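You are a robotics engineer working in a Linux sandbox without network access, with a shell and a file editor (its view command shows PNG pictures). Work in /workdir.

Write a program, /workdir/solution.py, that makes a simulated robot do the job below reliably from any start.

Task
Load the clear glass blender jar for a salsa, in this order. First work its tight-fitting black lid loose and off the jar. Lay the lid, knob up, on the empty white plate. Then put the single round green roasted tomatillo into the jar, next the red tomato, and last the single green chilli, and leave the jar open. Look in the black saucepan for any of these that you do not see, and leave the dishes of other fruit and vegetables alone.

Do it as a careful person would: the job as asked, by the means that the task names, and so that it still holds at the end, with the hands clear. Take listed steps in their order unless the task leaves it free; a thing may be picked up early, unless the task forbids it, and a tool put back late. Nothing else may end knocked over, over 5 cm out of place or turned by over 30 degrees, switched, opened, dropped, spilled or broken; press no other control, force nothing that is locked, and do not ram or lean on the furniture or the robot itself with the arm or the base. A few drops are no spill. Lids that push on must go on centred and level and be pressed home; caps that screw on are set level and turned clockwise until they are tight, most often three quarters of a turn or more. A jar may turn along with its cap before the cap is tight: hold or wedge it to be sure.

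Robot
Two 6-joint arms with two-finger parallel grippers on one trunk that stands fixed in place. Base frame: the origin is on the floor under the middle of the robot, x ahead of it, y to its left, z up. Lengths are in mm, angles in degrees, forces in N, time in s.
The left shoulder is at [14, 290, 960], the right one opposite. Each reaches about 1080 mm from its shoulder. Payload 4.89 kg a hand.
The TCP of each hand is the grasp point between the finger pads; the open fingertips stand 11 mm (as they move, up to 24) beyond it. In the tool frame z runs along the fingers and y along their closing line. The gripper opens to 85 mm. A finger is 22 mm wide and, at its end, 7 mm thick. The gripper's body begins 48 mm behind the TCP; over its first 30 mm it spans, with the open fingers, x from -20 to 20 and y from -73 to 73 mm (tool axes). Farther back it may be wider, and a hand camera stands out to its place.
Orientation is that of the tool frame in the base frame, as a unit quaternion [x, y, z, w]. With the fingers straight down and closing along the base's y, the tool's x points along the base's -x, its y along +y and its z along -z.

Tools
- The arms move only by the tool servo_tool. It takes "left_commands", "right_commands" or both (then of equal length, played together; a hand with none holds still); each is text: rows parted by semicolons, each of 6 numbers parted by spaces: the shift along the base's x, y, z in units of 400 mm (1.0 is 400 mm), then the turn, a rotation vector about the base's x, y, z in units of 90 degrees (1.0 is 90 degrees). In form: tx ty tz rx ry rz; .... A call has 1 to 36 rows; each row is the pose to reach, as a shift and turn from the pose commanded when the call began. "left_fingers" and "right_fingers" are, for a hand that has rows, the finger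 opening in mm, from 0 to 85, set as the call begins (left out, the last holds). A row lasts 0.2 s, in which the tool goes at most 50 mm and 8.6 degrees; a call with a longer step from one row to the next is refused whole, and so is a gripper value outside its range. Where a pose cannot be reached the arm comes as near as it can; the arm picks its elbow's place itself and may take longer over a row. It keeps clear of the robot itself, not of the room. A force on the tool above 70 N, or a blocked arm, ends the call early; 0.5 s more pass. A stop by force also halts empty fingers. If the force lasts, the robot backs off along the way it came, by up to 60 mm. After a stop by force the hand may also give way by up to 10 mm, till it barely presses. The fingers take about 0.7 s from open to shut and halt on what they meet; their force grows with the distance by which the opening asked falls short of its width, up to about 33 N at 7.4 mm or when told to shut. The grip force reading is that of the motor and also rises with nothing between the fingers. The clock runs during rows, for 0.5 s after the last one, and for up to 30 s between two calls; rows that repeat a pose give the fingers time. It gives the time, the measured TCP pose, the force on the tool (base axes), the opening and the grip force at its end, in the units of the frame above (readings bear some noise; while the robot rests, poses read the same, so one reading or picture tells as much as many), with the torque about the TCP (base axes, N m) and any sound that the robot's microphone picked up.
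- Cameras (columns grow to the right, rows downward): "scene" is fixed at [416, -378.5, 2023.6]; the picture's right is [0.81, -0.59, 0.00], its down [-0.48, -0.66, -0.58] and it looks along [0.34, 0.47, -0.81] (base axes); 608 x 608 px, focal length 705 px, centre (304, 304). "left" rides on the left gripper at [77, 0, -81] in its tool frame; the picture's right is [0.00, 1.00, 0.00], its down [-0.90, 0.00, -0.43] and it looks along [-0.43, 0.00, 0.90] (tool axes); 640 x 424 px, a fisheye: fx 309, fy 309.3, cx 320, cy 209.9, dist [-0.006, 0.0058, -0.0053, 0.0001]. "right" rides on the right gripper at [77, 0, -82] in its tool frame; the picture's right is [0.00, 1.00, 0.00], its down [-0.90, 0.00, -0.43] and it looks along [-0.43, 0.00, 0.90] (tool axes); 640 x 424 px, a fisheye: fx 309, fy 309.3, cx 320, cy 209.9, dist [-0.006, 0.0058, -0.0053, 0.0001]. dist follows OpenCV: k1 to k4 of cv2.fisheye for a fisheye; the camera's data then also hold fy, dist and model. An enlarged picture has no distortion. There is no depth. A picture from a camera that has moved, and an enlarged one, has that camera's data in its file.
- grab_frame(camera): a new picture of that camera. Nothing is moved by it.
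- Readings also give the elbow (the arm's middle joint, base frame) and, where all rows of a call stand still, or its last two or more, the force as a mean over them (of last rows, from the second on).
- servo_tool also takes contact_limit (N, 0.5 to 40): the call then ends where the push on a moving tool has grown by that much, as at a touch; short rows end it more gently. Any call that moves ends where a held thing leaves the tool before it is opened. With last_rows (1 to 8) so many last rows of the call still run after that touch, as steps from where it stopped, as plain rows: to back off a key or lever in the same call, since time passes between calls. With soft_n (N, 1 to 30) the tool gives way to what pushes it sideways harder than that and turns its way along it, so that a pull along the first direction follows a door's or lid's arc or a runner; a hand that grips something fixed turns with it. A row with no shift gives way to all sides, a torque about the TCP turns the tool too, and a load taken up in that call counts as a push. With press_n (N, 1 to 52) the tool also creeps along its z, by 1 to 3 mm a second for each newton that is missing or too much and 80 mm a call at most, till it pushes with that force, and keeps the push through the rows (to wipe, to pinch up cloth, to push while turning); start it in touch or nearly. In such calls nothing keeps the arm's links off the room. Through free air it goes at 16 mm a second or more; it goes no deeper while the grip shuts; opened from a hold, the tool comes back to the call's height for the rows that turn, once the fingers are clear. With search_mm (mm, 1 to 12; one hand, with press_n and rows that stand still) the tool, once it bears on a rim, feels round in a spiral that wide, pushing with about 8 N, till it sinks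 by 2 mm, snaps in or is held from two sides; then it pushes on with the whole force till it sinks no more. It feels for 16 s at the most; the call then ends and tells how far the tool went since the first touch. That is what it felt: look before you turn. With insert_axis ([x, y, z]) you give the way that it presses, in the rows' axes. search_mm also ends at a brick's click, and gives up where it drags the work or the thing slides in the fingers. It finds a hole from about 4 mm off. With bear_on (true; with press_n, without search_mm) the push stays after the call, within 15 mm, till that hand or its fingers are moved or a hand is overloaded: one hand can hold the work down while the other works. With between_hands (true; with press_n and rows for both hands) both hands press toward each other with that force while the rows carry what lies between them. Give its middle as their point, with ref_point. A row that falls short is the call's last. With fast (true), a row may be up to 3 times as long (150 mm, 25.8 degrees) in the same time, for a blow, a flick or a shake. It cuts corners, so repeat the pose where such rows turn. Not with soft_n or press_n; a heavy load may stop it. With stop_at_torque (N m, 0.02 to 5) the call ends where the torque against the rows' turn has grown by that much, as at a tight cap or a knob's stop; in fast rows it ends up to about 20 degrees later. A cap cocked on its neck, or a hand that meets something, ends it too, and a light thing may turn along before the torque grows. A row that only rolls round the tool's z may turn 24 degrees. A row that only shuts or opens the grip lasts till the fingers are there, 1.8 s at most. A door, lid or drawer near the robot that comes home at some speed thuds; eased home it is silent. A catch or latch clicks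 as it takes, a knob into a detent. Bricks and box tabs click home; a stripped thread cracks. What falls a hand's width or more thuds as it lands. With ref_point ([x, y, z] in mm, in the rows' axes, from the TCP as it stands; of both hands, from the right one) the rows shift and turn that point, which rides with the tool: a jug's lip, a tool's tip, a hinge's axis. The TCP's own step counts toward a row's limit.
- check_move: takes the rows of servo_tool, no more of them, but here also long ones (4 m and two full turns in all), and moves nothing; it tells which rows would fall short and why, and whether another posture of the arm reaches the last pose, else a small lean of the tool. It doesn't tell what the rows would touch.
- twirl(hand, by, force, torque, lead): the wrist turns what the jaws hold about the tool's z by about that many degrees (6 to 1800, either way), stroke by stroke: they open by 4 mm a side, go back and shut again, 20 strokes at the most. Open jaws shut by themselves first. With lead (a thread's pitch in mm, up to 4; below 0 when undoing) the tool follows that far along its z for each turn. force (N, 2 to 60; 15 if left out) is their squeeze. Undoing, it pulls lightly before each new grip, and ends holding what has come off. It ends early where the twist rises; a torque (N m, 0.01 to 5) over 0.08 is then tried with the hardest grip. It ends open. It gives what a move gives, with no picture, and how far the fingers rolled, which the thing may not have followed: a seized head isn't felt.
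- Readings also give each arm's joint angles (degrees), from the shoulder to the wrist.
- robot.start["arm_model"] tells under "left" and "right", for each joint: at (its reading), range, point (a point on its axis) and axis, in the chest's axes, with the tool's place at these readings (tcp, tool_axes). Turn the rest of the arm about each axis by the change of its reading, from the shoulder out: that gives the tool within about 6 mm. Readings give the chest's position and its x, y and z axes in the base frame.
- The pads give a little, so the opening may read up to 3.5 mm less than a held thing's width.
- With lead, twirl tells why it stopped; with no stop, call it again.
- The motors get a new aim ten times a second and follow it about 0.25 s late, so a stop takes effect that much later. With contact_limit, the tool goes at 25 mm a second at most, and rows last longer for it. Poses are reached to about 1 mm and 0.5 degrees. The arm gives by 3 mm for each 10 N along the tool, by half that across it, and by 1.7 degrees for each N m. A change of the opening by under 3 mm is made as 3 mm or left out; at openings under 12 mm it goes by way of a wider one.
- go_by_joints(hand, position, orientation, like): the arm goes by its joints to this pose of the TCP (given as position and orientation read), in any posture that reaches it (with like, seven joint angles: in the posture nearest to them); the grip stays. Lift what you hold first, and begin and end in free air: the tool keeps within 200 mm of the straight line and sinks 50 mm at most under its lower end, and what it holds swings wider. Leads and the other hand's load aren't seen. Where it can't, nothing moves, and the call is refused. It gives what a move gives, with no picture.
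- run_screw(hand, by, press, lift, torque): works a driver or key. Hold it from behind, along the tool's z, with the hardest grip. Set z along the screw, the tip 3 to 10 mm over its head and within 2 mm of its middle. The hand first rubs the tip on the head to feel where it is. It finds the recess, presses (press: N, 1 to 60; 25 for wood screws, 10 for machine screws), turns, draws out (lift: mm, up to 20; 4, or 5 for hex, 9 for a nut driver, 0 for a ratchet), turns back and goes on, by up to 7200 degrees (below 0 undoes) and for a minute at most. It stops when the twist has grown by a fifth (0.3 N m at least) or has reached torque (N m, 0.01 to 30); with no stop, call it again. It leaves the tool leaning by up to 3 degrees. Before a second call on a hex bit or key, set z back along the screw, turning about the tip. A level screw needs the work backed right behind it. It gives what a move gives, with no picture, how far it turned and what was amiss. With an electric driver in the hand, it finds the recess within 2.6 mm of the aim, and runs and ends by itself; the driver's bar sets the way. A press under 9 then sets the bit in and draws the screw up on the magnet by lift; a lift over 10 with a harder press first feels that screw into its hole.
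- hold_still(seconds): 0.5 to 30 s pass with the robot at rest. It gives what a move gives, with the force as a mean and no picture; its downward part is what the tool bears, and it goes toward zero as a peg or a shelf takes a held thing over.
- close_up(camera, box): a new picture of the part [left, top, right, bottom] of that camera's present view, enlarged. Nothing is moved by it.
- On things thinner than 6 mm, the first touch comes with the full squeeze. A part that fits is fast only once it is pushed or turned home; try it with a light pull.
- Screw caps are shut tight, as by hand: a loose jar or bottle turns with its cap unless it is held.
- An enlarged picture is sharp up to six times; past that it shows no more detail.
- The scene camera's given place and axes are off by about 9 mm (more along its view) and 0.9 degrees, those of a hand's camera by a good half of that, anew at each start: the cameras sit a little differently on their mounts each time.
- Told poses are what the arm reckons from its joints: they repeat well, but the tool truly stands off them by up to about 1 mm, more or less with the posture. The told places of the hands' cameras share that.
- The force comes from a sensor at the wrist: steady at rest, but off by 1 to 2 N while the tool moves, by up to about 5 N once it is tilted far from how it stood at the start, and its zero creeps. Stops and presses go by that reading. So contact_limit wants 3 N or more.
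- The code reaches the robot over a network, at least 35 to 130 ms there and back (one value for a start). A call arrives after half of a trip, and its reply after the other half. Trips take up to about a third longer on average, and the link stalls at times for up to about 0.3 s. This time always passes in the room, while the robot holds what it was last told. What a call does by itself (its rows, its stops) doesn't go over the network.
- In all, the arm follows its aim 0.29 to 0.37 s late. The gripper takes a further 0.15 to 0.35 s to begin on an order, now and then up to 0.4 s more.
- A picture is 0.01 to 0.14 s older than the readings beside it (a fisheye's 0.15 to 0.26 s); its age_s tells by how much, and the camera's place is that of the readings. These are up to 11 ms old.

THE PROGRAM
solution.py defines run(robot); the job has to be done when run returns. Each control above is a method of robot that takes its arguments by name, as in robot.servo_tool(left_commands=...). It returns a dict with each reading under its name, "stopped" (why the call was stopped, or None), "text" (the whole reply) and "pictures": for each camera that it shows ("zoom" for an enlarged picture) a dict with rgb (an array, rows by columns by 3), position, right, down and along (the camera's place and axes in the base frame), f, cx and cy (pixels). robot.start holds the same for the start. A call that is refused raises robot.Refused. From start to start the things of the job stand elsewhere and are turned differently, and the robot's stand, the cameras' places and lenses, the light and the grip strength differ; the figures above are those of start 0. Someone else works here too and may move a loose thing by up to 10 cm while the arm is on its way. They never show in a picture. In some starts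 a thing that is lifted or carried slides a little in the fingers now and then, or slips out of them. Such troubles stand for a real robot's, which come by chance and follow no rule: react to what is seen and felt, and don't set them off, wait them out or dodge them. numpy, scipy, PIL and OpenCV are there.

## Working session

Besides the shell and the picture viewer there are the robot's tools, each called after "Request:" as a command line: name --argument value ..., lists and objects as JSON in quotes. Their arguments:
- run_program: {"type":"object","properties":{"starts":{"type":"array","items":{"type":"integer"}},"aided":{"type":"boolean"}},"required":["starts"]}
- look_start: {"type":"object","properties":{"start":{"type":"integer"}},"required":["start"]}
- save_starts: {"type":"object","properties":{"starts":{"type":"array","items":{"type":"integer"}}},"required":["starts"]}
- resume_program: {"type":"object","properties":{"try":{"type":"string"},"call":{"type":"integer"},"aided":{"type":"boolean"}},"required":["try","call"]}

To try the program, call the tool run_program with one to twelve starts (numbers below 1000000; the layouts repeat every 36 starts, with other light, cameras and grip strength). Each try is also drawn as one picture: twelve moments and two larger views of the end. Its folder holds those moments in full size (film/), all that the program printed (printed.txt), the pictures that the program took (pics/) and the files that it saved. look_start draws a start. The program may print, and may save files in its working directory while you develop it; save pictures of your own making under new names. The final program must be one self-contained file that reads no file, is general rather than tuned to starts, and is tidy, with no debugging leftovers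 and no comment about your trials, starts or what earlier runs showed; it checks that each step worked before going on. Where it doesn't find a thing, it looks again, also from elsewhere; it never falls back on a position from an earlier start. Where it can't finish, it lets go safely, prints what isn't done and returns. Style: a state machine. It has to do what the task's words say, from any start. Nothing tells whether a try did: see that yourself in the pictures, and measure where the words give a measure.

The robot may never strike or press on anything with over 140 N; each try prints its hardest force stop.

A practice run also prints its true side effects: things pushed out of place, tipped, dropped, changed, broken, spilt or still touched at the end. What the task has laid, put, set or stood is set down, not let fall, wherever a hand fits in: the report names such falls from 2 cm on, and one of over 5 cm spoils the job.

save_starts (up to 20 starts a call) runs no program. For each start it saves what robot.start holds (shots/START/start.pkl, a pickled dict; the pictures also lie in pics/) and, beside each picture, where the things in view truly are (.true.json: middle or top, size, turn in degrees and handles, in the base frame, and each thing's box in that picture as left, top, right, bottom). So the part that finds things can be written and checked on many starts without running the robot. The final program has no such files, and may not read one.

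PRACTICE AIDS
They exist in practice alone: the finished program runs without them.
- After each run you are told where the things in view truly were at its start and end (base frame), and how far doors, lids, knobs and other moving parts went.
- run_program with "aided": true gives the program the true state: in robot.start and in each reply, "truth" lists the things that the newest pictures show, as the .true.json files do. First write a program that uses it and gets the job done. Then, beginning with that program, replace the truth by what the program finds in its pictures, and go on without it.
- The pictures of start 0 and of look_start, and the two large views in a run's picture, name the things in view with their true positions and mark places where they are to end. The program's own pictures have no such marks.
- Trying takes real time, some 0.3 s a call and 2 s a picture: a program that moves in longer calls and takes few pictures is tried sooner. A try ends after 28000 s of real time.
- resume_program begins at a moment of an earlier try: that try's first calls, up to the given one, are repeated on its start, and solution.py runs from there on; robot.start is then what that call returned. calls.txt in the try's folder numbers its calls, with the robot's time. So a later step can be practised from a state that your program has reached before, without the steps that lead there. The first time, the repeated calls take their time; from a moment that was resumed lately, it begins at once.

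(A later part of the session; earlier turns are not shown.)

```bash
cd /workdir && cat src/c_world.py src/d_plan.py
```

```text
# ---------------------------------------------------------------- what is known about the room

@dataclass
class Item:
    """An ingredient where it lies."""
    kind: Kind
    middle: np.ndarray
    yaw: float = 0.0

    def core(self):
        half = heading(self.yaw) * (self.kind.length - self.kind.width) / 2
        return self.middle - half, self.middle + half

    def distance(self, points):
        return segment_distance(points, *self.core()) - self.kind.width / 2

    def spheres(self):
        return np.c_[np.linspace(*self.core(), 3), np.full(3, self.kind.width / 2)]


def lid_spheres(knob):
    rings = [knob + radius * heading(np.arange(0.0, 360.0, step)) - 29.0 * UP for radius, step in ((66, 18), (35, 60))]
    return np.c_[np.vstack(rings), np.full(26, 12.0)]


def jar_spheres(jar):
    return jar + np.linspace(20.0, 250.0, 8)[:, None] * UP, np.linspace(55.0, 80.0, 8)


@dataclass
class World:
    jar: np.ndarray = None      # a point of the jar's axis
    handle: float = None        # the bearing of its handle
    knob: np.ndarray = None     # the middle of the lid's knob, None while the lid is held
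    plate: np.ndarray = None
    pan: np.ndarray = None
    corner: np.ndarray = None   # where the counter's front meets the stove, which lies at smaller y
    items: dict = field(default_factory=dict)
    clutter: list = field(default_factory=list)  # upright cylinders: (middle, radius, top)

    @property
    def lid_is_on(self):
        return self.knob is not None and self.knob[2] > RIM_Z

    @property
    def lid_is_laid(self):
        return (self.knob is not None and self.plate is not None and not self.lid_is_on
                and norm(self.knob[:2] - self.plate[:2]) < PLATE_R - LID_R)

    def without(self, kind):
        return replace(self, items={k: item for k, item in self.items.items() if k != kind})

    def with_jar_at(self, jar):
        return replace(self, jar=jar, knob=at_height(jar, KNOB_Z) if self.lid_is_on else self.knob)

    def gap(self, points, *but):
        """The distance from points to the nearest thing, leaving out those named."""
        return np.min([distance() for name, distance in self.distances(points).items() if name not in but], 0)

    def has_room_to_slide(self, shift):
        """Whether the jar would stay on the counter and clear of other things."""
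        around = heading(np.arange(0.0, 360.0, 15.0))
        toward_handle = around if self.handle is None else heading(np.array([self.handle]))
        hull = [radius * around + height * UP for radius, height in ((COLLAR_R, 12.0), (60.0, 90.0), (LID_R, 240.0))]
        hull += [(out + HANDLE_HALF) * toward_handle + (z - COUNTER_Z) * UP for out, z in HANDLE_CORNERS]
        way = np.linspace(self.jar, self.jar + shift, 8)[:, None] + np.vstack(hull)
        room = self.gap(way, "counter", "jar", "handle", "lid", "knob").min(-1)
        stays_on_top = (self.jar + shift)[0] >= min(self.corner[0] + COLLAR_R + 10.0, self.jar[0])
        return stays_on_top and room.min() >= min(15.0, room[0] - 1.0)

    def ground(self, points):
        """The height of what things at these places lie on."""
        height = np.where(points[..., 1] < self.corner[1] - STOVE_RIM, GRATE_Z, COUNTER_Z)
        for middle, radius, floor in ((self.pan, PAN_R, PAN_FLOOR_Z), (self.plate, PLATE_R - 10.0, PLATE_WELL_Z)):
            if middle is not None:
                height = np.where(norm(points[..., :2] - middle[:2]) < radius, floor, height)
        return height

    def distances(self, points):
        """Functions, by the obstacle's name, that give the distance from these points to it."""
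        x, y, z = points[..., 0], points[..., 1], points[..., 2]
        parts = {"counter": lambda: np.maximum(z - COUNTER_Z, COUNTER_X - x),
                 "cupboard": lambda: np.maximum(CUPBOARD_X - x, CUPBOARD_Z - z)}
        if self.corner is not None:
            beside = y - self.corner[1]
            parts["stove"] = lambda: np.maximum(np.minimum(np.maximum(z - STOVE_Z, beside),
                                                           np.maximum(z - GRATE_Z, beside + STOVE_RIM)), COUNTER_X - x)
        if self.jar is not None:
            parts["jar"] = lambda: self.jar_distance(points)
            parts["handle"] = lambda: self.handle_distance(points)
        if self.knob is not None:
            parts["lid"] = lambda: np.maximum(post_distance(points, self.knob, LID_R, self.knob[2] - KNOB_Z + LID_Z),
                                              self.knob[2] - LID_HEIGHT - z)
            parts["knob"] = lambda: np.maximum(post_distance(points, self.knob, KNOB_R, self.knob[2] + 5.0),
                                               self.knob[2] - LID_HEIGHT - z)
        if self.plate is not None:
            parts["plate"] = lambda: post_distance(points, self.plate, PLATE_R, PLATE_Z)
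        if self.pan is not None:
            parts["pan"] = lambda: segment_distance(profile(points, self.pan), (PAN_FLOOR_R, PAN_FLOOR_Z),
                                                    (PAN_R - 2.0, PAN_Z - 2.0)) - 2.5
        if self.clutter:
            parts["clutter"] = lambda: np.min([post_distance(points, *post) for post in self.clutter], 0)
        for kind, item in self.items.items():
            parts[kind.name] = lambda item=item: item.distance(points)
        return parts

    def jar_distance(self, points):
        half = JAR_WALL / 2
        return segment_distance(profile(points, self.jar), (COLLAR_R + 1.0 - half, COUNTER_Z),
                                (RIM_R - half, RIM_Z - half)) - half

    def handle_distance(self, points):
        """While the handle's bearing is unknown, it counts as standing all round the jar."""
        flat, aside = profile(points, self.jar), 0.0
        if self.handle is not None:
            offset = points - self.jar
            flat = np.stack([offset @ heading(self.handle), points[..., 2]], -1)
            aside = offset @ heading(self.handle + 90.0)
        gaps = [segment_distance(flat, a, b) for a, b in zip(HANDLE_CORNERS, HANDLE_CORNERS[1:])]
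        return np.hypot(np.min(gaps, 0), aside) - HANDLE_HALF


ARM_GAP = 12.0      # extra room between the two arms
TOUCH = np.inf      # the allowance for an obstacle that may be touched
PAD_EASE = 12.0     # the pads may come this much nearer to the worktop than to things whose places are measured


@dataclass
class Space:
    """The room that one arm has, with its fingers at one opening and, perhaps, a load."""
    world: World
    hand: str
    opening: float
    other: tuple = None         # the other arm's spheres
    load: np.ndarray = None
    allow: dict = field(default_factory=dict)  # by an obstacle's name, how much nearer it may be approached

    def allowing(self, **allow):
        return replace(self, allow={**self.allow, **allow})

    def clearance(self, joints):
        """The least gap to any obstacle, for each row of joint angles; very low where they are out of range."""
        result = np.full(len(joints), -1e3)
        usable = np.flatnonzero(within_range(joints))
        for first in range(0, len(usable), 400):
            rows = usable[first:first + 400]
            middles, radii = body_spheres(self.hand, joints[rows], self.opening, self.load)
            ease = PAD_EASE * (radii < 4.0)
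            gaps = [distance() + self.allow.get(name, 0.0) + (ease if name in ("counter", "stove") else 0.0)
                    for name, distance in self.world.distances(middles).items() if self.allow.get(name) != TOUCH]
            if self.other is not None:
                others, sizes = self.other
                squares = dot(middles, middles)[..., None] - 2.0 * middles @ others.T + dot(others, others)
                gaps.append((np.sqrt(np.maximum(squares, 0.0)) - sizes).min(-1) - ARM_GAP)
            result[rows] = (np.min(gaps, 0) - radii).min(-1)
        return result

    def along(self, positions, frames, shifts):
        """For each pose, the least clearance while the tool is moved by each of the shifts in turn."""
        least, before = np.full(len(positions), np.inf), None
        for shift in shifts:
            joints = joints_for(self.hand, positions + shift, frames)
            if before is not None:
                least[~(np.abs(joints - before).max(-1) < 60.0)] = -1e3
            alive = least > -5.0
            least[alive] = np.minimum(least[alive], self.clearance(joints[alive]))
            before = joints
        return least


# ---------------------------------------------------------------- choosing poses and ways

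ROUND = np.arange(0.0, 360.0, 5.0)
RELEASE_GAP = 14.0


@dataclass
class Reach:
    """A tool pose, and the way (a shift) from it to the pose from which it is approached."""
    hand: str
    position: np.ndarray
    frame: np.ndarray
    way_out: np.ndarray
    score: float

    @property
    def before(self):
        return self.position + self.way_out


def score_of(reach):
    return -np.inf if reach is None else reach.score


def reach_ease(joints):
    """Up to 0 for postures that are well within the arm's ranges, lower near their ends."""
    slack = np.minimum(joints - JOINT_LOW, JOINT_HIGH - joints)
    return np.nan_to_num((np.minimum(slack - (10, 10, 14, 10, 12, 10), 0.0) * (1, 1, 0.6, 1, 0.5, 0.4)).sum(-1),
                         nan=-1e3)


def best_reach(space, positions, frames, ways_out, merit, least, plenty, now=None):
    """Of many poses, the one with the best sum of merit, clearance (from least to plenty) and ease, or None."""
    joints = joints_for(space.hand, positions, frames)
    merit = merit + reach_ease(joints)
    if now is not None:
        merit = merit - 0.025 * np.nan_to_num(np.abs(joints - now)).max(-1)
    order = np.flatnonzero(within_range(joints))
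    order = order[np.argsort(-merit[order])]
    ways_out = np.broadcast_to(ways_out, positions.shape)
    best = None
    for first in range(0, len(order), 250):
        rows = order[first:first + 250]
        if best is not None and merit[rows[0]] + plenty <= best.score:
            break
        room = space.along(positions[rows], frames[rows], [ways_out[rows] * s for s in (0, 0.2, 0.45, 0.7, 1)])
        score = np.where(room >= least, merit[rows] + np.minimum(room, plenty), -np.inf)
        top = np.argmax(score)
        if np.isfinite(score[top]) and (best is None or score[top] > best.score):
            row = rows[top]
            best = Reach(space.hand, positions[row], frames[row], ways_out[row], score[top])
    return best


def frames_toward(hand, point, pitches, rolls, spread=80, step=10):
    """Tool frames that head roughly from the arm toward a point, with their pitch."""
    ahead = bearing(point - arm_base(hand))
    yaw, pitch, roll = grid(ahead + np.arange(-spread, spread + 1, step), pitches, rolls)
    return tool_frames(yaw, pitch, roll), pitch


def pinch_positions(middle, frames, width, floor, gap):
    """TCP positions that put a thing's middle between the pads, raised till the fingertips clear its floor."""
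    positions = middle - frames[..., 2] * (fingertip(width) - 14.0)
    lowest = positions[:, 2] + (frames[:, 2, :] @ pad_corners(width).T).min(-1)
    return positions + np.maximum(floor + gap - lowest, 0.0)[:, None] * UP


def spread_for(kind):
    """The opening with which an ingredient is approached."""
    return max(kind.width + 23.0, 56.0)


def plan_pick(space, item, now=None):
    """The best way to pinch an ingredient across its waist."""
    kind = item.kind
    space = replace(space, opening=spread_for(kind)).allowing(**{kind.name: 6.0})
    frames, pitch = frames_toward(space.hand, item.middle, np.arange(25, 101, 5), np.arange(-180, 180, 5), 90, 7.5)
    closing = frames[..., 1]
    slope = np.degrees(np.arcsin(np.abs(closing[:, 2])))
    askew = np.degrees(np.arcsin(np.abs(unit(closing * (1, 1, 0)) @ heading(item.yaw)))) * kind.is_long
    keep = (slope < 0.55 * kind.height) & (askew < (42.0 if kind is CHILLI else 22.0))
    frames, pitch, slope, askew = frames[keep], pitch[keep], slope[keep], askew[keep]
    positions = pinch_positions(item.middle, frames, kind.width, item.middle[2] - kind.height / 2, 3.0)
    merit = -0.04 * slope ** 2 - 0.015 * askew ** 2 - 0.08 * np.abs(pitch - 85.0)
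    options = []
    for way_out, bonus in ((-90.0 * frames[..., 2], 0.0), (75.0 * UP, -3.0)):
        hidden = is_hidden(space.world, positions + way_out + frames @ CAMERA_PLACE, item.middle)
        options.append(best_reach(space, positions, frames, way_out, merit + bonus - 8.0 * hidden, 3.0, 14.0, now))
    return max(options, key=score_of)


def is_hidden(world, cameras, point):
    """Whether the pan's wall stands between each camera and the point."""
    if world.pan is None:
        return np.zeros(len(cameras), bool)
    sight = point + np.linspace(0.12, 0.8, 18)[:, None, None] * (cameras - point)
    return world.distances(sight)["pan"]().min(0) < 14.0


def plan_drop(space, kind, held, now=None):
    """The best pose, as deep as the hand fits, from which an ingredient (at `held` in the tool frame) is let go."""
    jar = space.world.jar
    frames, _ = frames_toward(space.hand, jar, np.arange(15, 91, 7.5), np.arange(-180, 180, 15), 60, 15)
    frames = frames[np.abs(frames[:, 2, 1]) < 0.3]
    room = RIM_R - JAR_WALL - kind.length / 2 - 8.0
    index, height, short = grid(np.arange(len(frames)), RIM_Z + np.array([-70, -55, -40, -25, -10, 5, 20, 35]),
                                np.array([0.0, 0.5, 1.0]) * min(room, 30.0))
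    frames = frames[index.astype(int)]
    toward_arm = unit((arm_base(space.hand) - jar) * (1, 1, 0))
    middles = at_height(jar, 0.0) + height[:, None] * UP + short[:, None] * toward_arm
    ways_out = np.maximum(RIM_Z + kind.height / 2 + 35.0 - height, 25.0)[:, None] * UP
    merit = -0.09 * (height - RIM_Z) - 0.15 * short
    space = replace(space, opening=kind.width + RELEASE_GAP)
    return best_reach(space, middles - frames @ held, frames, ways_out, merit, 7.0, 14.0, now)


def plan_look(space, aim, cameras, merit, now=None):
    """The best pose that has the hand's camera at one of these places and the aim in the clear part of its picture."""
    frames, _ = frames_toward(space.hand, aim, np.arange(10, 101, 6), [0, 180], 90, 15)
    index, place = (a.astype(int) for a in grid(np.arange(len(frames)), np.arange(len(cameras))))
    frames, cameras = frames[index], cameras[place]
    right, down, along = CAMERA_AXES @ np.einsum("ni,nij->jn", unit(aim - cameras), frames)
    keep = (along > 0.0) & (np.abs(right) < 0.17) & (-0.4 < down) & (down < 0.33)
    positions = cameras - frames @ CAMERA_PLACE
    return best_reach(space, positions[keep], frames[keep], np.zeros(3), merit[place][keep], 16.0, 30.0, now)


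def plan_peek(space, now=None):
    """A pose from which the camera looks down through the jar's mouth."""
    jar = space.world.jar
    height, short = grid([110, 140, 170, 200], [0, 20, 40, 60])
    cameras = (at_height(jar, RIM_Z) + height[:, None] * UP
               + short[:, None] * unit((arm_base(space.hand) - jar) * (1, 1, 0)))
    return plan_look(space, at_height(jar, COLLAR_Z), cameras, -0.15 * short - 0.03 * height, now)


def plan_search(space, aim, now=None):
    """A pose from which the camera looks at a spot on the worktop as steeply as it can, past the jar."""
    height, angle, aside = grid([300, 400], ROUND[::6], [0, 120, 240, 360])
    cameras = aim + height[:, None] * UP + aside[:, None] * heading(angle)
    sight = aim + np.linspace(0.1, 0.9, 12)[:, None, None] * (cameras - aim)
    clear = post_distance(sight, space.world.jar, RIM_R, KNOB_Z).min(0) > 0.0
    return plan_look(space, aim, cameras[clear], -0.05 * aside[clear], now)


def plan_put(space, spots, merit, held, frame, now=None):
    """The best pose that brings the point `held` of the tool to one of the spots, tilted as in the given frame."""
    spot, turn = grid(np.arange(len(spots)), ROUND[::2])
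    spot, frames = spot.astype(int), yawed(turn) @ frame
    return best_reach(space, spots[spot] - frames @ held, frames, 60.0 * UP, merit[spot], 2.0, 14.0, now)


@dataclass
class Grips:
    """A few ways to grip something that stands round an upright axis, each at all the bearings in ROUND."""
    positions: np.ndarray
    frames: np.ndarray
    ways_out: np.ndarray
    merit: np.ndarray

    @classmethod
    def about(cls, axis, positions, frames, ways_out, merit):
        turns = yawed(ROUND)
        return cls(axis + np.einsum("aij,kj->kai", turns, positions - axis), turns @ frames[:, None],
                   np.einsum("aij,kj->kai", turns, ways_out), merit[:, None] + 0.0 * ROUND)

    def rate(self, space, shifts=(0.0,)):
        """Clearance and ease of each grip and of its way in, the least over the given shifts."""
        positions, frames, ways = (a.reshape(-1, *a.shape[2:]) for a in (self.positions, self.frames, self.ways_out))
        room = np.min([space.along(positions + shift, frames, [ways * s for s in (0, 0.3, 0.65, 1)])
                       for shift in shifts], 0)
        ease = np.min([reach_ease(joints_for(space.hand, positions + shift + ways * s, frames))
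                       for shift in shifts for s in (0, 1)], 0)
        return room.reshape(self.merit.shape), ease.reshape(self.merit.shape)

    def scores(self, room, ease):
        return np.where(room >= 5.0, self.merit + np.minimum(room, 14.0) + ease, -np.inf)

    def best(self, hand, scores, now=None):
        if now is not None:
            scores = scores - 0.025 * np.nan_to_num(np.abs(joints_for(hand, self.positions, self.frames) - now)).max(-1)
        top = np.unravel_index(np.argmax(scores), scores.shape)
        if not np.isfinite(scores[top]):
            return None
        return Reach(hand, self.positions[top], self.frames[top], self.ways_out[top], scores[top])


def knob_grips(knob):
    pitch, roll = grid([30, 40, 50, 60, 70, 80, 90], [0, 180])
    frames = tool_frames(0.0, pitch, roll)
    positions = pinch_positions(knob, frames, 2 * KNOB_R, knob[2] - KNOB_Z + LID_Z, 5.0)
    return Grips.about(knob, positions, frames, -85.0 * frames[..., 2], -0.2 * (90.0 - pitch))


def handle_grips(jar):
    """Grips on the handle's upright bar; the second index is the handle's bearing."""
    askew, pitch, roll = grid([-12, 0, 12], [8, 18, 30, 42], [0, 180])
    frames = tool_frames(180.0 + askew, pitch, roll)
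    bar = at_height(jar + HANDLE_R * heading(0.0), HANDLE_Z)
    merit = -0.3 * np.abs(askew) - 0.1 * np.abs(pitch - 18.0)
    return Grips.about(jar, bar - 6.0 * frames[..., 2], frames, -90.0 * frames[..., 2], merit)


def rim_grips(jar):
    """Grips with one finger inside the jar's wall and one outside it, as deep as the fingers' links allow."""
    yaw, pitch, roll = grid([-90, 90], [35, 43, 52, 62, 75, 90], [0, 180])
    frames = Rotation.from_euler("y", WALL_LEAN, degrees=True).as_matrix() @ tool_frames(yaw, pitch, roll)
    sin, cos = np.sin(np.radians(pitch))[:, None], np.cos(np.radians(pitch))[:, None]
    wall = at_height(jar + (RIM_R - 3.0) * heading(0.0), RIM_Z)
    positions = (wall + np.maximum(10.0 + 12.0 * cos - 23.0 * sin, -2.0) * UP
                 - np.maximum(24.0 * cos - 11.0 * sin - 3.0, 0.0) * heading(yaw))
    return Grips.about(jar, positions, frames, 24.0 * sin * UP - 32.0 * frames[..., 2], -0.3 * (90.0 - pitch))


def plan_stroke(space, grips, wanted, now=None):
    """A grip from which the jar can be turned as far as may be toward the wanted angle, and how far that is."""
    sense, step = int(np.sign(wanted)), ROUND[1]
    at_start = grips.scores(*grips.rate(space))
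    on_the_way = grips.scores(*grips.rate(space.allowing(handle=TOUCH)))
    joints = joints_for(space.hand, grips.positions, grips.frames)
    on_the_way[~(np.abs(joints - np.roll(joints, sense, 1)).max(-1) < 25.0)] = -np.inf
    best, worst = (None, 0.0), at_start
    for count in range(1, int(np.ceil(abs(wanted) / step)) + 1):
        worst = np.minimum(worst, np.roll(on_the_way, -sense * count, 1))
        angle = min(count * step, abs(wanted))
        reach = grips.best(space.hand, worst + 0.35 * angle + 6.0 * (angle == abs(wanted)), now)
        if score_of(reach) > score_of(best[0]):
            best = reach, sense * angle
    return best


def find_way(start, goal, rules, least_x=None):
    """Joint angles to pass from start to goal, or None.

    Each rule is (space, margin, slope): the way keeps the margin clear in that space, except near an end that has
    less, from where the clearance must grow by the slope.
    """
    hand, ends = rules[0][0].hand, np.array([start, goal])
    end_places = arm_shape(hand, ends)[0]
    ends = np.clip(ends, JOINT_LOW, JOINT_HIGH)
    end_rooms = [space.clearance(ends) for space, _, _ in rules]

    def is_free(joints):
        positions = arm_shape(hand, joints)[0]
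        free = np.ones(len(joints), bool) if least_x is None else positions[:, 0] >= least_x
        for (space, margin, slope), room in zip(rules, end_rooms):
            eased = room - 1.5 + slope * norm(positions[free, None] - end_places)
            free[free] = space.clearance(joints[free]) >= np.minimum(margin, eased.min(-1))
        return free

    def edge_is_free(a, b):
        count = int(np.abs(b - a) @ (1, 1, 0.7, 0.4, 0.35, 0.15) / 1.3) + 3
        joints = a + np.linspace(0, 1, count)[:, None] * (b - a)
        return is_free(joints[2::5]).all() and is_free(joints).all()

    if edge_is_free(*ends):
        return [start, goal]
    rise, back, aside = grid([0, 60, 130, 220, 320], [0, 80, 180, 300], [-100, 0, 100])
    nodes = []
    for share in (0.0, 0.5, 1.0):
        place, frame, _ = arm_shape(hand, ends[0] + share * (ends[1] - ends[0]))
        ahead = bearing(place - arm_base(hand))
        shifts = rise[:, None] * UP - back[:, None] * heading(ahead) + aside[:, None] * heading(ahead + 90.0)
        nodes.append(joints_for(hand, place + shifts, frame))
    nodes = np.vstack(nodes)
    nodes = nodes[within_range(nodes)]
    nodes = np.vstack([ends, nodes[is_free(nodes)]])
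    positions = arm_shape(hand, nodes)[0]
    cost = norm(positions[:, None] - positions) + 1.5 * np.abs(nodes[:, None] - nodes).max(-1) + 40.0
    queue, came_from, tested = [(cost[0, 1], 0.0, 0, 0)], {}, 0
    while queue and tested < 1500:
        _, so_far, node, parent = heapq.heappop(queue)
        if node in came_from:
            continue
        tested += 1
        if node != parent and not edge_is_free(nodes[parent], nodes[node]):
            continue
        came_from[node] = parent
        if node == 1:
            way = [1]
            while way[-1] != 0:
                way.append(came_from[way[-1]])
            return [start] + [nodes[i] for i in way[-2:0:-1]] + [goal]
        for other in range(len(nodes)):
            if other not in came_from:
                length = so_far + cost[node, other]
                heapq.heappush(queue, (length + 1.4 * cost[other, 1] * (other != 1), length, other, node))
    return None
```

```bash
cd /workdir && cat src/e_see.py src/f_drive.py
```

```text
# ---------------------------------------------------------------- pictures

# A tone weighs the logarithms of red, green and blue, so that a clear step across an edge comes to about 1.
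LIGHT = np.array([1.0, 1.0, 1.0])
COOL = np.array([-12.0, 0.0, 12.0])
BLURS = (0.8, 1.5, 3.0, 6.0)
NEAR = 300.0  # what is seen from farther off than this counts for less


@dataclass
class Edge:
    """Part of the outline of a thing, for each of many guesses of its place."""
    points: np.ndarray
    outward: np.ndarray     # unit vectors across the edge and across the line of sight
    weight: np.ndarray
    tones: tuple            # the inside exceeds the outside in at least one of them


@dataclass
class Camera:
    """What is peculiar to a hand's camera."""
    mount_error: tuple = (0.0, 0.0, 0.0)  # how far it sits off its told place, in its own axes
    aim_error: tuple = (0.0, 0.0)         # how many pixels off the picture's middle its told line of sight lies
    cast: tuple = (0.0, 0.0, 0.0)         # the logarithms of the colour that it gives the counter


class View:
    """A picture from a hand's camera."""

    def __init__(self, picture, camera):
        self.rgb = picture["rgb"].astype(np.float32)
        self.logs = [np.log(cv2.GaussianBlur(self.rgb, (0, 0), blur) + 12.0) - np.float32(camera.cast)
                     for blur in BLURS]
        self.focal = np.array([picture["f"], picture["fy"]])
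        self.centre = np.array([picture["cx"], picture["cy"]]) + camera.aim_error
        self.dist = np.r_[picture["dist"][::-1], 1.0]
        self.axes = np.array([picture["right"], picture["down"], picture["along"]], float)
        self.place = picture["position"] + camera.mount_error @ self.axes
        height, width = self.rgb.shape[:2]
        rows, columns = np.mgrid[:height, :width]
        self.offsets = (np.stack([columns, rows], -1) - self.centre) / self.focal
        self.clear = (norm(self.offsets) < 1.02).astype(np.float32)

    def project(self, points):
        local = (points - self.place) @ self.axes.T
        aside = np.maximum(np.hypot(local[..., 0], local[..., 1]), 1e-6)
        angle = np.arctan2(aside, local[..., 2])
        angle *= np.polyval(self.dist, np.minimum(angle, 1.3) ** 2)
        return self.centre + self.focal * local[..., :2] * (angle / aside)[..., None]

    def cover(self, middles, radii):
        """A picture that is 1 where these spheres are."""
        offsets = self.offsets[2::4, 2::4]
        angle = norm(offsets)[..., None]
        rays = np.concatenate([offsets * np.sinc(angle / np.pi), np.cos(angle)], -1) @ self.axes
        to = middles - self.place
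        apart = norm(to) > radii + 20.0
        covered = (rays @ to[apart].T > np.sqrt(dot(to, to)[apart] - radii[apart] ** 2)).any(-1)
        return cv2.resize(covered.astype(np.float32), self.clear.shape[::-1])

    def hide(self, middles, radii):
        self.clear *= 1.0 - self.cover(middles, radii)

    @staticmethod
    def sample(image, pixels):
        flat = pixels.reshape(-1, 2).astype(np.float32)
        values = cv2.remap(image, np.resize(flat, (len(flat) // 4096 + 1, 4096, 2)), None, cv2.INTER_LINEAR)
        return values.reshape(-1, *image.shape[2:])[:len(flat)].reshape(pixels.shape[:-1] + image.shape[2:])

    def sees(self, points):
        return self.sample(self.clear, self.project(points)) > 0.99

    def colour(self, points):
        """Logarithms of red, green and blue where the points are."""
        return self.sample(self.logs[1], self.project(points))

    def steps(self, edge, slack):
        """How clear a step there is within `slack` of each point of an edge, and the points' weights."""
        distance = norm(edge.points - self.place)
        pixel = distance[..., None] / self.focal[0]
        reach = np.maximum(slack, 1.2 * pixel)
        logs = self.logs[np.searchsorted(BLURS[1:], 0.8 * np.median(reach / pixel))]
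        inside, outside = (self.project(edge.points + side * reach * edge.outward) for side in (-1.0, 1.0))
        seen = np.minimum(self.sample(self.clear, inside), self.sample(self.clear, outside)) > 0.99
        step = (self.sample(logs, inside) - self.sample(logs, outside)) @ np.transpose(edge.tones)
        return np.tanh(step.max(-1)), seen * edge.weight * np.minimum(NEAR / distance, 1.0)


# ---------------------------------------------------------------- fitting outlines to pictures

def across(view, points, tangent, outward):
    normal = unit(np.cross(tangent, points - view.place))
    return normal * np.sign(dot(normal, outward))[..., None]


def ring_edge(view, middles, radius, weight, tones, count=48, face=0):
    """A level circle. With face 1 (-1), only where it bounds the outline of a cylinder whose top (bottom) it is."""
    outward = heading(np.arange(count) * 360.0 / count)
    points = middles[:, None] + radius * outward
    sight = view.place - points
    used = (dot(sight, outward) > 0.0) != (face * sight[..., 2] > 0.0) if face else np.ones(points.shape[:2])
    return Edge(points, across(view, points, np.cross(UP, outward), outward), used * weight / count, tones)


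def side_edges(view, starts, ends, radii, weight, tones, count=10):
    """The two sides of a round bar or cone."""
    axis, length = unit(ends - starts)[:, None], norm(ends - starts)[:, None]
    to_camera = (view.place - starts)[:, None]
    along = dot(to_camera, axis)
    radial = to_camera - along[..., None] * axis
    cos = (radii[0] + (radii[1] - radii[0]) * along / length) / np.maximum(norm(radial), 1e-6)
    side, share = grid([-1, 1], (np.arange(count) + 0.5) / count)
    sin = side * np.sqrt(np.maximum(1.0 - cos ** 2, 0.0))
    outward = cos[..., None] * unit(radial) + sin[..., None] * np.cross(axis, unit(radial))
    rise = length[..., None] * axis + (radii[1] - radii[0]) * outward
    points = starts[:, None] + radii[0] * outward + share[:, None] * rise
    return Edge(points, across(view, points, rise, outward), (np.abs(sin) > 0.2) * weight / (2 * count), tones)


def oval_edge(view, middles, yaws, size, weight, tones, count=28):
    """The outline of an ellipsoid that lies level."""
    sight = unit(middles - view.place)
    right = unit(np.cross(view.axes[1], sight))
    circle = heading(np.arange(count) * 360.0 / count)[:, :2] @ np.stack([right, np.cross(sight, right)], 1)
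    half = yawed(yaws) * np.asarray(size) / 2
    stretched = circle @ half
    points = middles[:, None] + unit(stretched) @ np.swapaxes(half, 1, 2)
    return Edge(points, circle, norm(np.roll(points, 1, 1) - points) * weight / (np.pi * np.mean(size)), tones)


def match(views, outline, guesses, slack):
    """How well the outline at each guess matches the views: near 1 if it is wholly seen and all its edges are clear."""
    scores = []
    for first in range(0, len(guesses), 1000):
        total, seen = 0.0, 0.2
        for view in views:
            for edge in outline(view, guesses[first:first + 1000]):
                steps, weights = view.steps(edge, slack)
                total, seen = total + dot(steps, weights), seen + weights.sum(-1)
        scores.append(total / seen)
    return np.concatenate(scores)


def fit(views, outline, guesses, spacing, slack, keep=6):
    """The best match (its parameters and score), refined from the best of the guesses, which lie `spacing` apart."""
    spacing = np.asarray(spacing, float)
    if not len(guesses):
        return None, 0.0
    scores, picks = match(views, outline, guesses, slack), []
    for _ in range(keep):
        picks.append(guesses[np.argmax(scores)])
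        scores[(np.abs(guesses - picks[-1]) <= 2.5 * spacing + 1e-6).all(-1)] = -np.inf
    picks = np.array(picks)
    nudges = np.stack(grid(*([-2, -1, 0, 1, 2] if step else [0] for step in spacing)), -1) * spacing
    for shrink in (0.5, 0.25, 0.12, 0.06):
        guesses = picks[:, None] + shrink * nudges
        scores = match(views, outline, guesses.reshape(-1, len(spacing)), max(shrink, 0.25) * slack)
        scores = scores.reshape(len(picks), -1)
        order = np.argsort(-scores.max(-1))[:max(len(picks) // 2, 1)]
        picks = guesses[order, scores[order].argmax(-1)]
    return picks[0], scores.max()


def places(low, high, z, step):
    """Guesses all over a level rectangle."""
    return np.stack(grid(np.arange(low[0], high[0], step), np.arange(low[1], high[1], step), [z]), -1)


def places_about(point, reach, step):
    return places(point - reach, point + reach + 1.0, point[2], step)


# ---------------------------------------------------------------- the things' outlines

# Edges of an open finger in the tool frame: start, end, the way from their dark side to their light one, point count.
PAD_EDGES = (((-10.2, 42.1, 8.0), (-10.2, 42.1, -26.9), (0, -1, 0), 12),
             ((-10.2, 42.1, 8.0), (10.2, 42.1, 8.0), (0, 0, 1), 10),
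             ((10.2, 44.6, 8.0), (10.2, 44.6, -26.9), (0, 1, 0), 12),
             ((10.2, 49.8, 0.0), (10.2, 49.8, -26.9), (0, -1, 0), 8),
             ((10.2, 42.1, 8.0), (10.2, 49.8, 8.0), (0, 0, 1), 5),
             ((10.2, 44.6, -26.9), (10.2, 49.8, -26.9), (0, 0, 1), 5))


def pad_outline(view, mount_errors):
    """The hand's own open fingers, as its camera would see them if it sat so far off its told place."""
    points, tangents, outward = [], [], []
    for mirror in ((1, 1, 1), (1, -1, 1)):
        for *edge, count in PAD_EDGES:
            start, end, lighter = np.array(edge) * mirror
            points += list(np.linspace(start, end, 2 * count + 1)[1::2] - CAMERA_PLACE)
            tangents += [end - start] * count
            outward += [lighter] * count
    points, tangents, outward = (np.array(a) @ CAMERA_AXES.T @ view.axes for a in (points, tangents, outward))
    points = view.place + points - mount_errors[:, None] @ view.axes
    return [Edge(points, across(view, points, tangents, outward), np.full(len(tangents), 1 / len(tangents)), (-LIGHT,))]


def lid_outline(view, knobs):
    dark, white = (-LIGHT, COOL), (LIGHT,)
    return [ring_edge(view, knobs - 19.3 * UP, LID_R - 3.0, 0.7, dark, face=1),
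            ring_edge(view, knobs - 29.5 * UP, LID_R - 0.7, 0.7, dark, face=-1),
            ring_edge(view, knobs + 4.0 * UP, KNOB_R - 0.4, 0.3, white, 20, 1),
            ring_edge(view, knobs - 4.0 * UP, KNOB_R - 0.4, 0.3, white, 20, -1)]


def body_outline(view, feet):
    return [side_edges(view, feet + 70.0 * UP, feet + 222.0 * UP, (56.5, 70.5), 0.5, (COOL,), 16),
            side_edges(view, feet + 3.0 * UP, feet + 30.0 * UP, (48.0, 48.0), 0.15, (-LIGHT, COOL), 4),
            ring_edge(view, feet + 2.0 * UP, COLLAR_R - 1.0, 0.5, (-LIGHT, COOL), 32, -1),
            ring_edge(view, feet + 30.0 * UP, COLLAR_R - 0.5, 0.5, (LIGHT,), 32, -1)]


def open_jar_outline(view, feet):
    rim = feet + (RIM_Z + 1.0 - COUNTER_Z) * UP
    from_above = norm((feet - view.place)[:, :2])[:, None] < RIM_R + 25.0
    return body_outline(view, feet) + [ring_edge(view, rim, RIM_R - 0.5, 0.6, (COOL,), 64, 1),
                                       ring_edge(view, rim, RIM_R - 4.5, 0.2, (-COOL,), 48, -1),
                                       ring_edge(view, feet + 30.0 * UP, 42.5, 0.5 * from_above, (-1.5 * LIGHT,), 32)]


def shut_jar_outline(view, feet):
    return body_outline(view, feet) + lid_outline(view, feet + (KNOB_Z - COUNTER_Z) * UP)


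def handle_outline(view, guesses):
    """For guesses of the jar's foot and the handle's bearing."""
    corners = [guesses[:, :3] + out * heading(guesses[:, 3]) + (z - COUNTER_Z) * UP for out, z in HANDLE_CORNERS]
    return [side_edges(view, a, b, (8.0, 8.0), weight, (COOL, 2.0 * LIGHT), count)
            for a, b, weight, count in zip(corners, corners[1:], (0.2, 0.6, 0.2), (4, 12, 4))]


def plate_outline(view, middles):
    return [ring_edge(view, middles + 18.5 * UP, PLATE_R, 1.0, (COOL, 2.0 * LIGHT))]


def pan_outline(view, middles):
    return [ring_edge(view, middles + (PAN_Z - PAN_FLOOR_Z) * UP, PAN_R - 1.0, 1.0, (COOL, 2 * LIGHT, -2 * LIGHT), 64)]


def border_edge(view, starts, run, outward, tones, count=30):
    points = starts[:, None] + np.linspace(0.0, 1.0, count)[:, None] * run
    return Edge(points, across(view, points, run, outward), np.full(count, 1.0 / count), tones)


def worktop_outline(view, corners):
    """For guesses of the corner where the counter's front meets the stove."""
    ahead, left = np.eye(3)[:2]
    return [border_edge(view, corners + 60.0 * left, 600.0 * left, -ahead, (LIGHT,)),
            border_edge(view, corners + (90.0, -38.0, 20.0), 450.0 * ahead, left, (-LIGHT,)),
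            border_edge(view, corners + (50.0, -60.0, 20.0), -400.0 * left, -ahead, (-LIGHT,))]


# ---------------------------------------------------------------- finding the things

MOVED = 120.0  # how far from its last known place a thing is looked for in a single near view


def search_area(world, near, z, step):
    if near is not None:
        return places_about(at_height(near, z), MOVED, step)
    return places(world.corner + (20.0, -520.0, 0.0), world.corner + (560.0, 1020.0, 0.0), z, step)


def good(found, least):
    return found[0] if found[1] >= least else None


def find_again(find, views, world, before):
    """Look for a thing about its last known place, and then everywhere."""
    place = None if before is None else find(views, world, before)
    return find(views, world) if place is None else place


def find_mount_error(views):
    guesses = np.stack(grid(*[np.arange(-18.0, 18.1, 1.5)] * 3), -1)
    return good(fit(views, pad_outline, guesses, (1.5, 1.5, 1.5), 1.2), 0.15)


def find_aim_error(views):
    """For two views from one place, rolled against each other: the shift of both pictures that makes them agree."""
    rays = np.stack(grid(*[np.linspace(-0.6, 0.6, 70)] * 2, [1.0]), -1) @ views[0].axes
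    points = views[0].place + 600.0 * unit(rays)
    points = points[views[0].sees(points) & views[1].sees(points)]
    guesses = np.stack(grid(*[np.arange(-12.0, 12.1, 0.5)] * 2), -1)
    details = (np.tanh(10.0 * (view.logs[1] - view.logs[2]).mean(-1)) for view in views)
    a, b = (unit(view.sample(d, view.project(points) + guesses[:, None])) for view, d in zip(views, details))
    return good((guesses[np.argmax(dot(a, b))], dot(a, b).max()), 0.4)


def find_corner(views):
    guesses = places((COUNTER_X, -500.0), (900.0, 300.0), COUNTER_Z, 12.0)
    return good(fit(views, worktop_outline, guesses, (12.0, 12.0, 0.0), 12.0), 0.3)


def find_cast(views, corner):
    counter = places(corner + 20.0, corner + (400.0, 800.0, 0.0), COUNTER_Z, 15.0)
    return np.median(np.vstack([view.colour(counter[view.sees(counter)]) for view in views]), 0)


def find_pan(views, world, near=None):
    guesses = search_area(world, near, PAN_FLOOR_Z, 6.0)
    return good(fit(views, pan_outline, guesses[guesses[:, 1] < world.corner[1] - 60.0], (6.0, 6.0, 0.0), 6.0), 0.42)


def find_plate(views, world, near=None):
    guesses = search_area(world, near, COUNTER_Z, 10.0)
    guesses = guesses[guesses[:, 1] > world.corner[1] + 50.0]
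    return good(fit(views, plate_outline, guesses, (10.0, 10.0, 0.0), 10.0), 0.33)


def find_jar(views, world, near=None):
    guesses = search_area(world, near, COUNTER_Z, 7.0)
    outline = shut_jar_outline if world.lid_is_on else open_jar_outline
    return good(fit(views, outline, guesses[guesses[:, 1] > world.corner[1]], (7.0, 7.0, 0.0), 7.0), 0.23)


def find_knob(views, world, near=None):
    """The lid's knob, on the jar or lying knob up anywhere on the worktop."""
    guesses = search_area(world, near, KNOB_Z, 7.0)
    lying = np.c_[guesses[:, :2], world.ground(guesses) + LID_HEIGHT]
    if near is None:
        guesses = np.vstack([guesses[guesses[:, 1] > world.corner[1]], lying])
    elif near[2] < RIM_Z:
        guesses = lying
    return good(fit(views, lid_outline, guesses, (7.0, 7.0, 0.0), 7.0), 0.4)


def find_handle(views, world):
    guesses = np.c_[np.tile(world.jar, (120, 1)), np.arange(-180.0, 180.0, 3.0)]
    found = good(fit(views, handle_outline, guesses, (0.0, 0.0, 0.0, 3.0), 6.0), 0.25)
    return None if found is None else wrap(found[3])


def has_colour(kind, logs):
    """Whether these colours could be the ingredient's."""
    red, yellow = logs[..., 0] - logs[..., 1], logs[..., 1] - logs[..., 2]
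    return (kind.reds[0] < red) & (red < kind.reds[1]) & (kind.yellows[0] < yellow) & (yellow < kind.yellows[1])


def colour_share(kind, view, middles):
    """How much of the picture round each point has the ingredient's colour."""
    ball = np.stack(grid(*[[-0.17 * kind.width, 0.17 * kind.width]] * 3), -1)
    points = middles[:, None] + np.vstack([ball, 0.3 * kind.width * np.eye(3), -0.3 * kind.width * np.eye(3)])
    return (view.sees(points) & has_colour(kind, view.colour(points))).mean(-1)


def is_masked(view, world, spots):
    """Whether clutter or the jar's contents are seen in the place of these spots."""
    sight = spots + np.linspace(0.0, 0.6, 25)[:, None, None] * (view.place - spots)
    gaps = [post_distance(sight, middle, radius - 12.0, top) for middle, radius, top in world.clutter]
    gaps.append(post_distance(sight, world.jar, COLLAR_R - 4.0, COLLAR_Z if world.lid_is_on else CONTENTS_Z))
    return np.min(gaps, (0, 1)) < 0.0


def find_item(kind, views, world, near=None):
    """An ingredient that lies outside the jar."""
    spots = search_area(world, near, 0.0, 5.0)
    spots[:, 2] = world.ground(spots) + kind.height / 2
    for other in world.without(kind).items.values():
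        spots = spots[other.distance(spots) > 0.4 * kind.width]
    yaws, size = np.arange(0.0, 180.0, 20.0 if kind.is_long else 180.0), (kind.length, kind.width, kind.height)

    def outline(view, guesses):
        return [oval_edge(view, guesses[:, :3], guesses[:, 3], size, 1.0, (np.array(kind.tone),))]

    best = None, 0.0
    for view in views:
        likely = spots[has_colour(kind, view.colour(spots))]
        likely = likely[colour_share(kind, view, likely) > 0.55]
        likely = likely[~is_masked(view, world, likely)]
        guesses = np.c_[np.repeat(likely, len(yaws), 0), np.tile(yaws, len(likely))]
        found, score = fit([view], outline, guesses, (5.0, 5.0, 0.0, 20.0 * kind.is_long), 7.0)
        if score > best[1] and colour_share(kind, view, found[None, :3])[0] > 0.45:
            best = found, score
    found = good(best, 0.4)
    return None if found is None else Item(kind, found[:3], found[3])


def is_in_jar(kind, view, world):
    """For a view down through the jar's mouth."""
    spots = np.vstack([places_about(at_height(world.jar, z), 42.0, 4.0) for z in (COLLAR_Z + 20.0, CONTENTS_Z - 15.0)])
    spots = spots[norm(spots[:, :2] - world.jar[:2]) < 42.0]
    return colour_share(kind, view, spots).max() > 0.55


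def stands_out(view, counter):
    """A picture that is 1 where something else than the bare counter (these points) is shown."""
    change = view.logs[1] - np.median(view.colour(counter[view.sees(counter)]), 0)
    light = change.mean(-1)
    mask = (norm(change - light[..., None]) > 0.15) | (light < -0.75) | (np.hypot(*np.gradient(light)) > 0.04)
    mask = cv2.morphologyEx(mask.astype(np.uint8), cv2.MORPH_CLOSE, np.ones((7, 7)))
    _, patches, sizes, _ = cv2.connectedComponentsWithStats(1 - mask)
    return np.maximum(mask, sizes[patches, cv2.CC_STAT_AREA] < 1500).astype(np.float32)


def find_clutter(views, world, step=5.0):
    """The other things on the counter: upright cylinders that fill the places which no view shows to be empty."""
    xs, ys = np.arange(20.0, 600.0, step), np.arange(20.0, 900.0, step)
    feet = world.corner + np.stack(grid(xs, ys, [0.0]), -1)
    points = feet + np.array([8.0, 22.0, 40.0, 65.0, 95.0])[:, None, None] * UP
    filled, witnesses = np.ones(points.shape[:2], bool), 0
    for view in views:
        seen = view.sees(points) & (view.sample(view.cover(*jar_spheres(world.jar)), view.project(points)) < 0.5)
        if seen.any():
            filled &= ~seen | (view.sample(stands_out(view, feet), view.project(points)) > 0.5)
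            witnesses = witnesses + seen
    filled = ((filled & (witnesses >= 2)).mean(0) > 0.7).reshape(len(xs), len(ys))
    radii = step * cv2.distanceTransform(filled.astype(np.uint8), cv2.DIST_L2, 5).ravel().clip(0.0, 12.0)
    posts = []
    while radii.max() > 22.0:
        middle, radius = feet[np.argmax(radii)], radii.max()
        posts.append((middle, radius, CLUTTER_Z))
        radii[norm(feet - middle) < radius] = 0.0
    return posts
# ---------------------------------------------------------------- moving the robot

class Trouble(Exception):
    """A step did not work."""


class Driver:
    """The robot's controls, in absolute poses, and its newest readings."""
    MAX_ROWS = 36

    def __init__(self, robot):
        self.robot = robot
        self.readings = dict(robot.start)
        self.asked = {hand: OPEN for hand in HANDS}

    def pose(self, hand):
        frame = Rotation.from_quat(self.readings[hand + "_orientation"]).as_matrix()
        return np.array(self.readings[hand + "_position"], float), frame

    def joints(self, hand):
        return np.array(self.readings[hand + "_joint angles"], float)[[0, 1, 3, 4, 5, 6]]

    def opening(self, hand):
        return self.readings[hand + "_opening"]

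    def grip_force(self, hand):
        return self.readings[hand + "_grip_force"]

    def picture(self, hand):
        return self.robot.grab_frame(camera=hand)["pictures"][hand]

    def weigh(self, hand):
        """The downward force on the hand at rest."""
        self.readings.update(self.robot.hold_still(seconds=0.5))
        return -self.readings.get(hand + "_mean force", self.readings[hand + "_wrist_force"])[2]

    def servo(self, hand, rows, fingers=None, **options):
        """One call of servo_tool. Tells whether it was stopped."""
        options[hand + "_commands"] = ";".join(" ".join(f"{v:.5f}" for v in row) for row in rows)
        if fingers is not None:
            options[hand + "_fingers"] = self.asked[hand] = float(np.clip(fingers, 0.0, OPEN))
        try:
            self.readings.update(self.robot.servo_tool(**options))
        except self.robot.Refused as refusal:
            raise Trouble(f"a move was refused: {refusal}") from refusal
        return bool(self.readings["stopped"])

    def fingers(self, hand, opening):
        for _ in range(2):
            if not self.servo(hand, np.zeros((1, 6)), opening):
                break

    def follow(self, hand, positions, frames, step=42.0, turn=7.0, fingers=None, **options):
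        """Go along closely spaced poses, at most `step` and `turn` a row. Tells whether the end was reached."""
        joints = np.nan_to_num(joints_for(hand, positions, frames))
        rows = np.max([norm(np.diff(positions, axis=0)) / step, turn_between(frames[1:], frames[:-1]) / turn,
                       np.abs(wrap(np.diff(joints, axis=0))).max(-1).clip(0.0, 4.0) / 9.0], 0)
        progress = np.r_[0.0, np.cumsum(rows)]
        marks = np.r_[np.arange(progress[-1] - 0.45, 0.0, -1.0)[::-1], progress[-1], progress[-1]]
        picks = list(np.searchsorted(progress, marks).clip(0, len(progress) - 1))
        while picks:
            position, frame = self.pose(hand)
            turned = np.maximum.accumulate(turn_between(frames[picks], frame))
            count = int(np.clip((turned < 160.0).sum(), 1, self.MAX_ROWS - 2))
            part, picks = picks[:count], picks[count:]
            part += part[-1:] * (2 if picks else 0)
            turns = Rotation.from_matrix(frames[part] @ frame.T).as_rotvec(degrees=True)
            stopped = self.servo(hand, np.c_[(positions[part] - position) / 400.0, turns / 90.0], fingers, **options)
            fingers = None
            position, frame = self.pose(hand)
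            if stopped or norm(position - positions[part[-1]]) > 7.0 or turn_between(frame, frames[part[-1]]) > 3.0:
                return False
        return True

    def line(self, hand, position, frame=None, **options):
        start, start_frame = self.pose(hand)
        turn = Rotation.from_matrix((start_frame if frame is None else frame) @ start_frame.T).as_rotvec()
        share = np.linspace(0.0, 1.0, 200)[:, None]
        return self.follow(hand, start + share * (position - start),
                           Rotation.from_rotvec(share * turn).as_matrix() @ start_frame, **options)

    def arc(self, hand, axis, angle, **options):
        start, frame = self.pose(hand)
        turns = yawed(np.linspace(0.0, angle, 400))
        return self.follow(hand, axis + turns @ (start - axis), turns @ frame, **options)

    def travel(self, hand, way, **options):
        """Go through joint angles."""
        joints = np.vstack([np.linspace(a, b, 400) for a, b in zip(way, way[1:])])
        positions, frames, _ = arm_shape(hand, joints)
        return self.follow(hand, positions, frames, **options)
```

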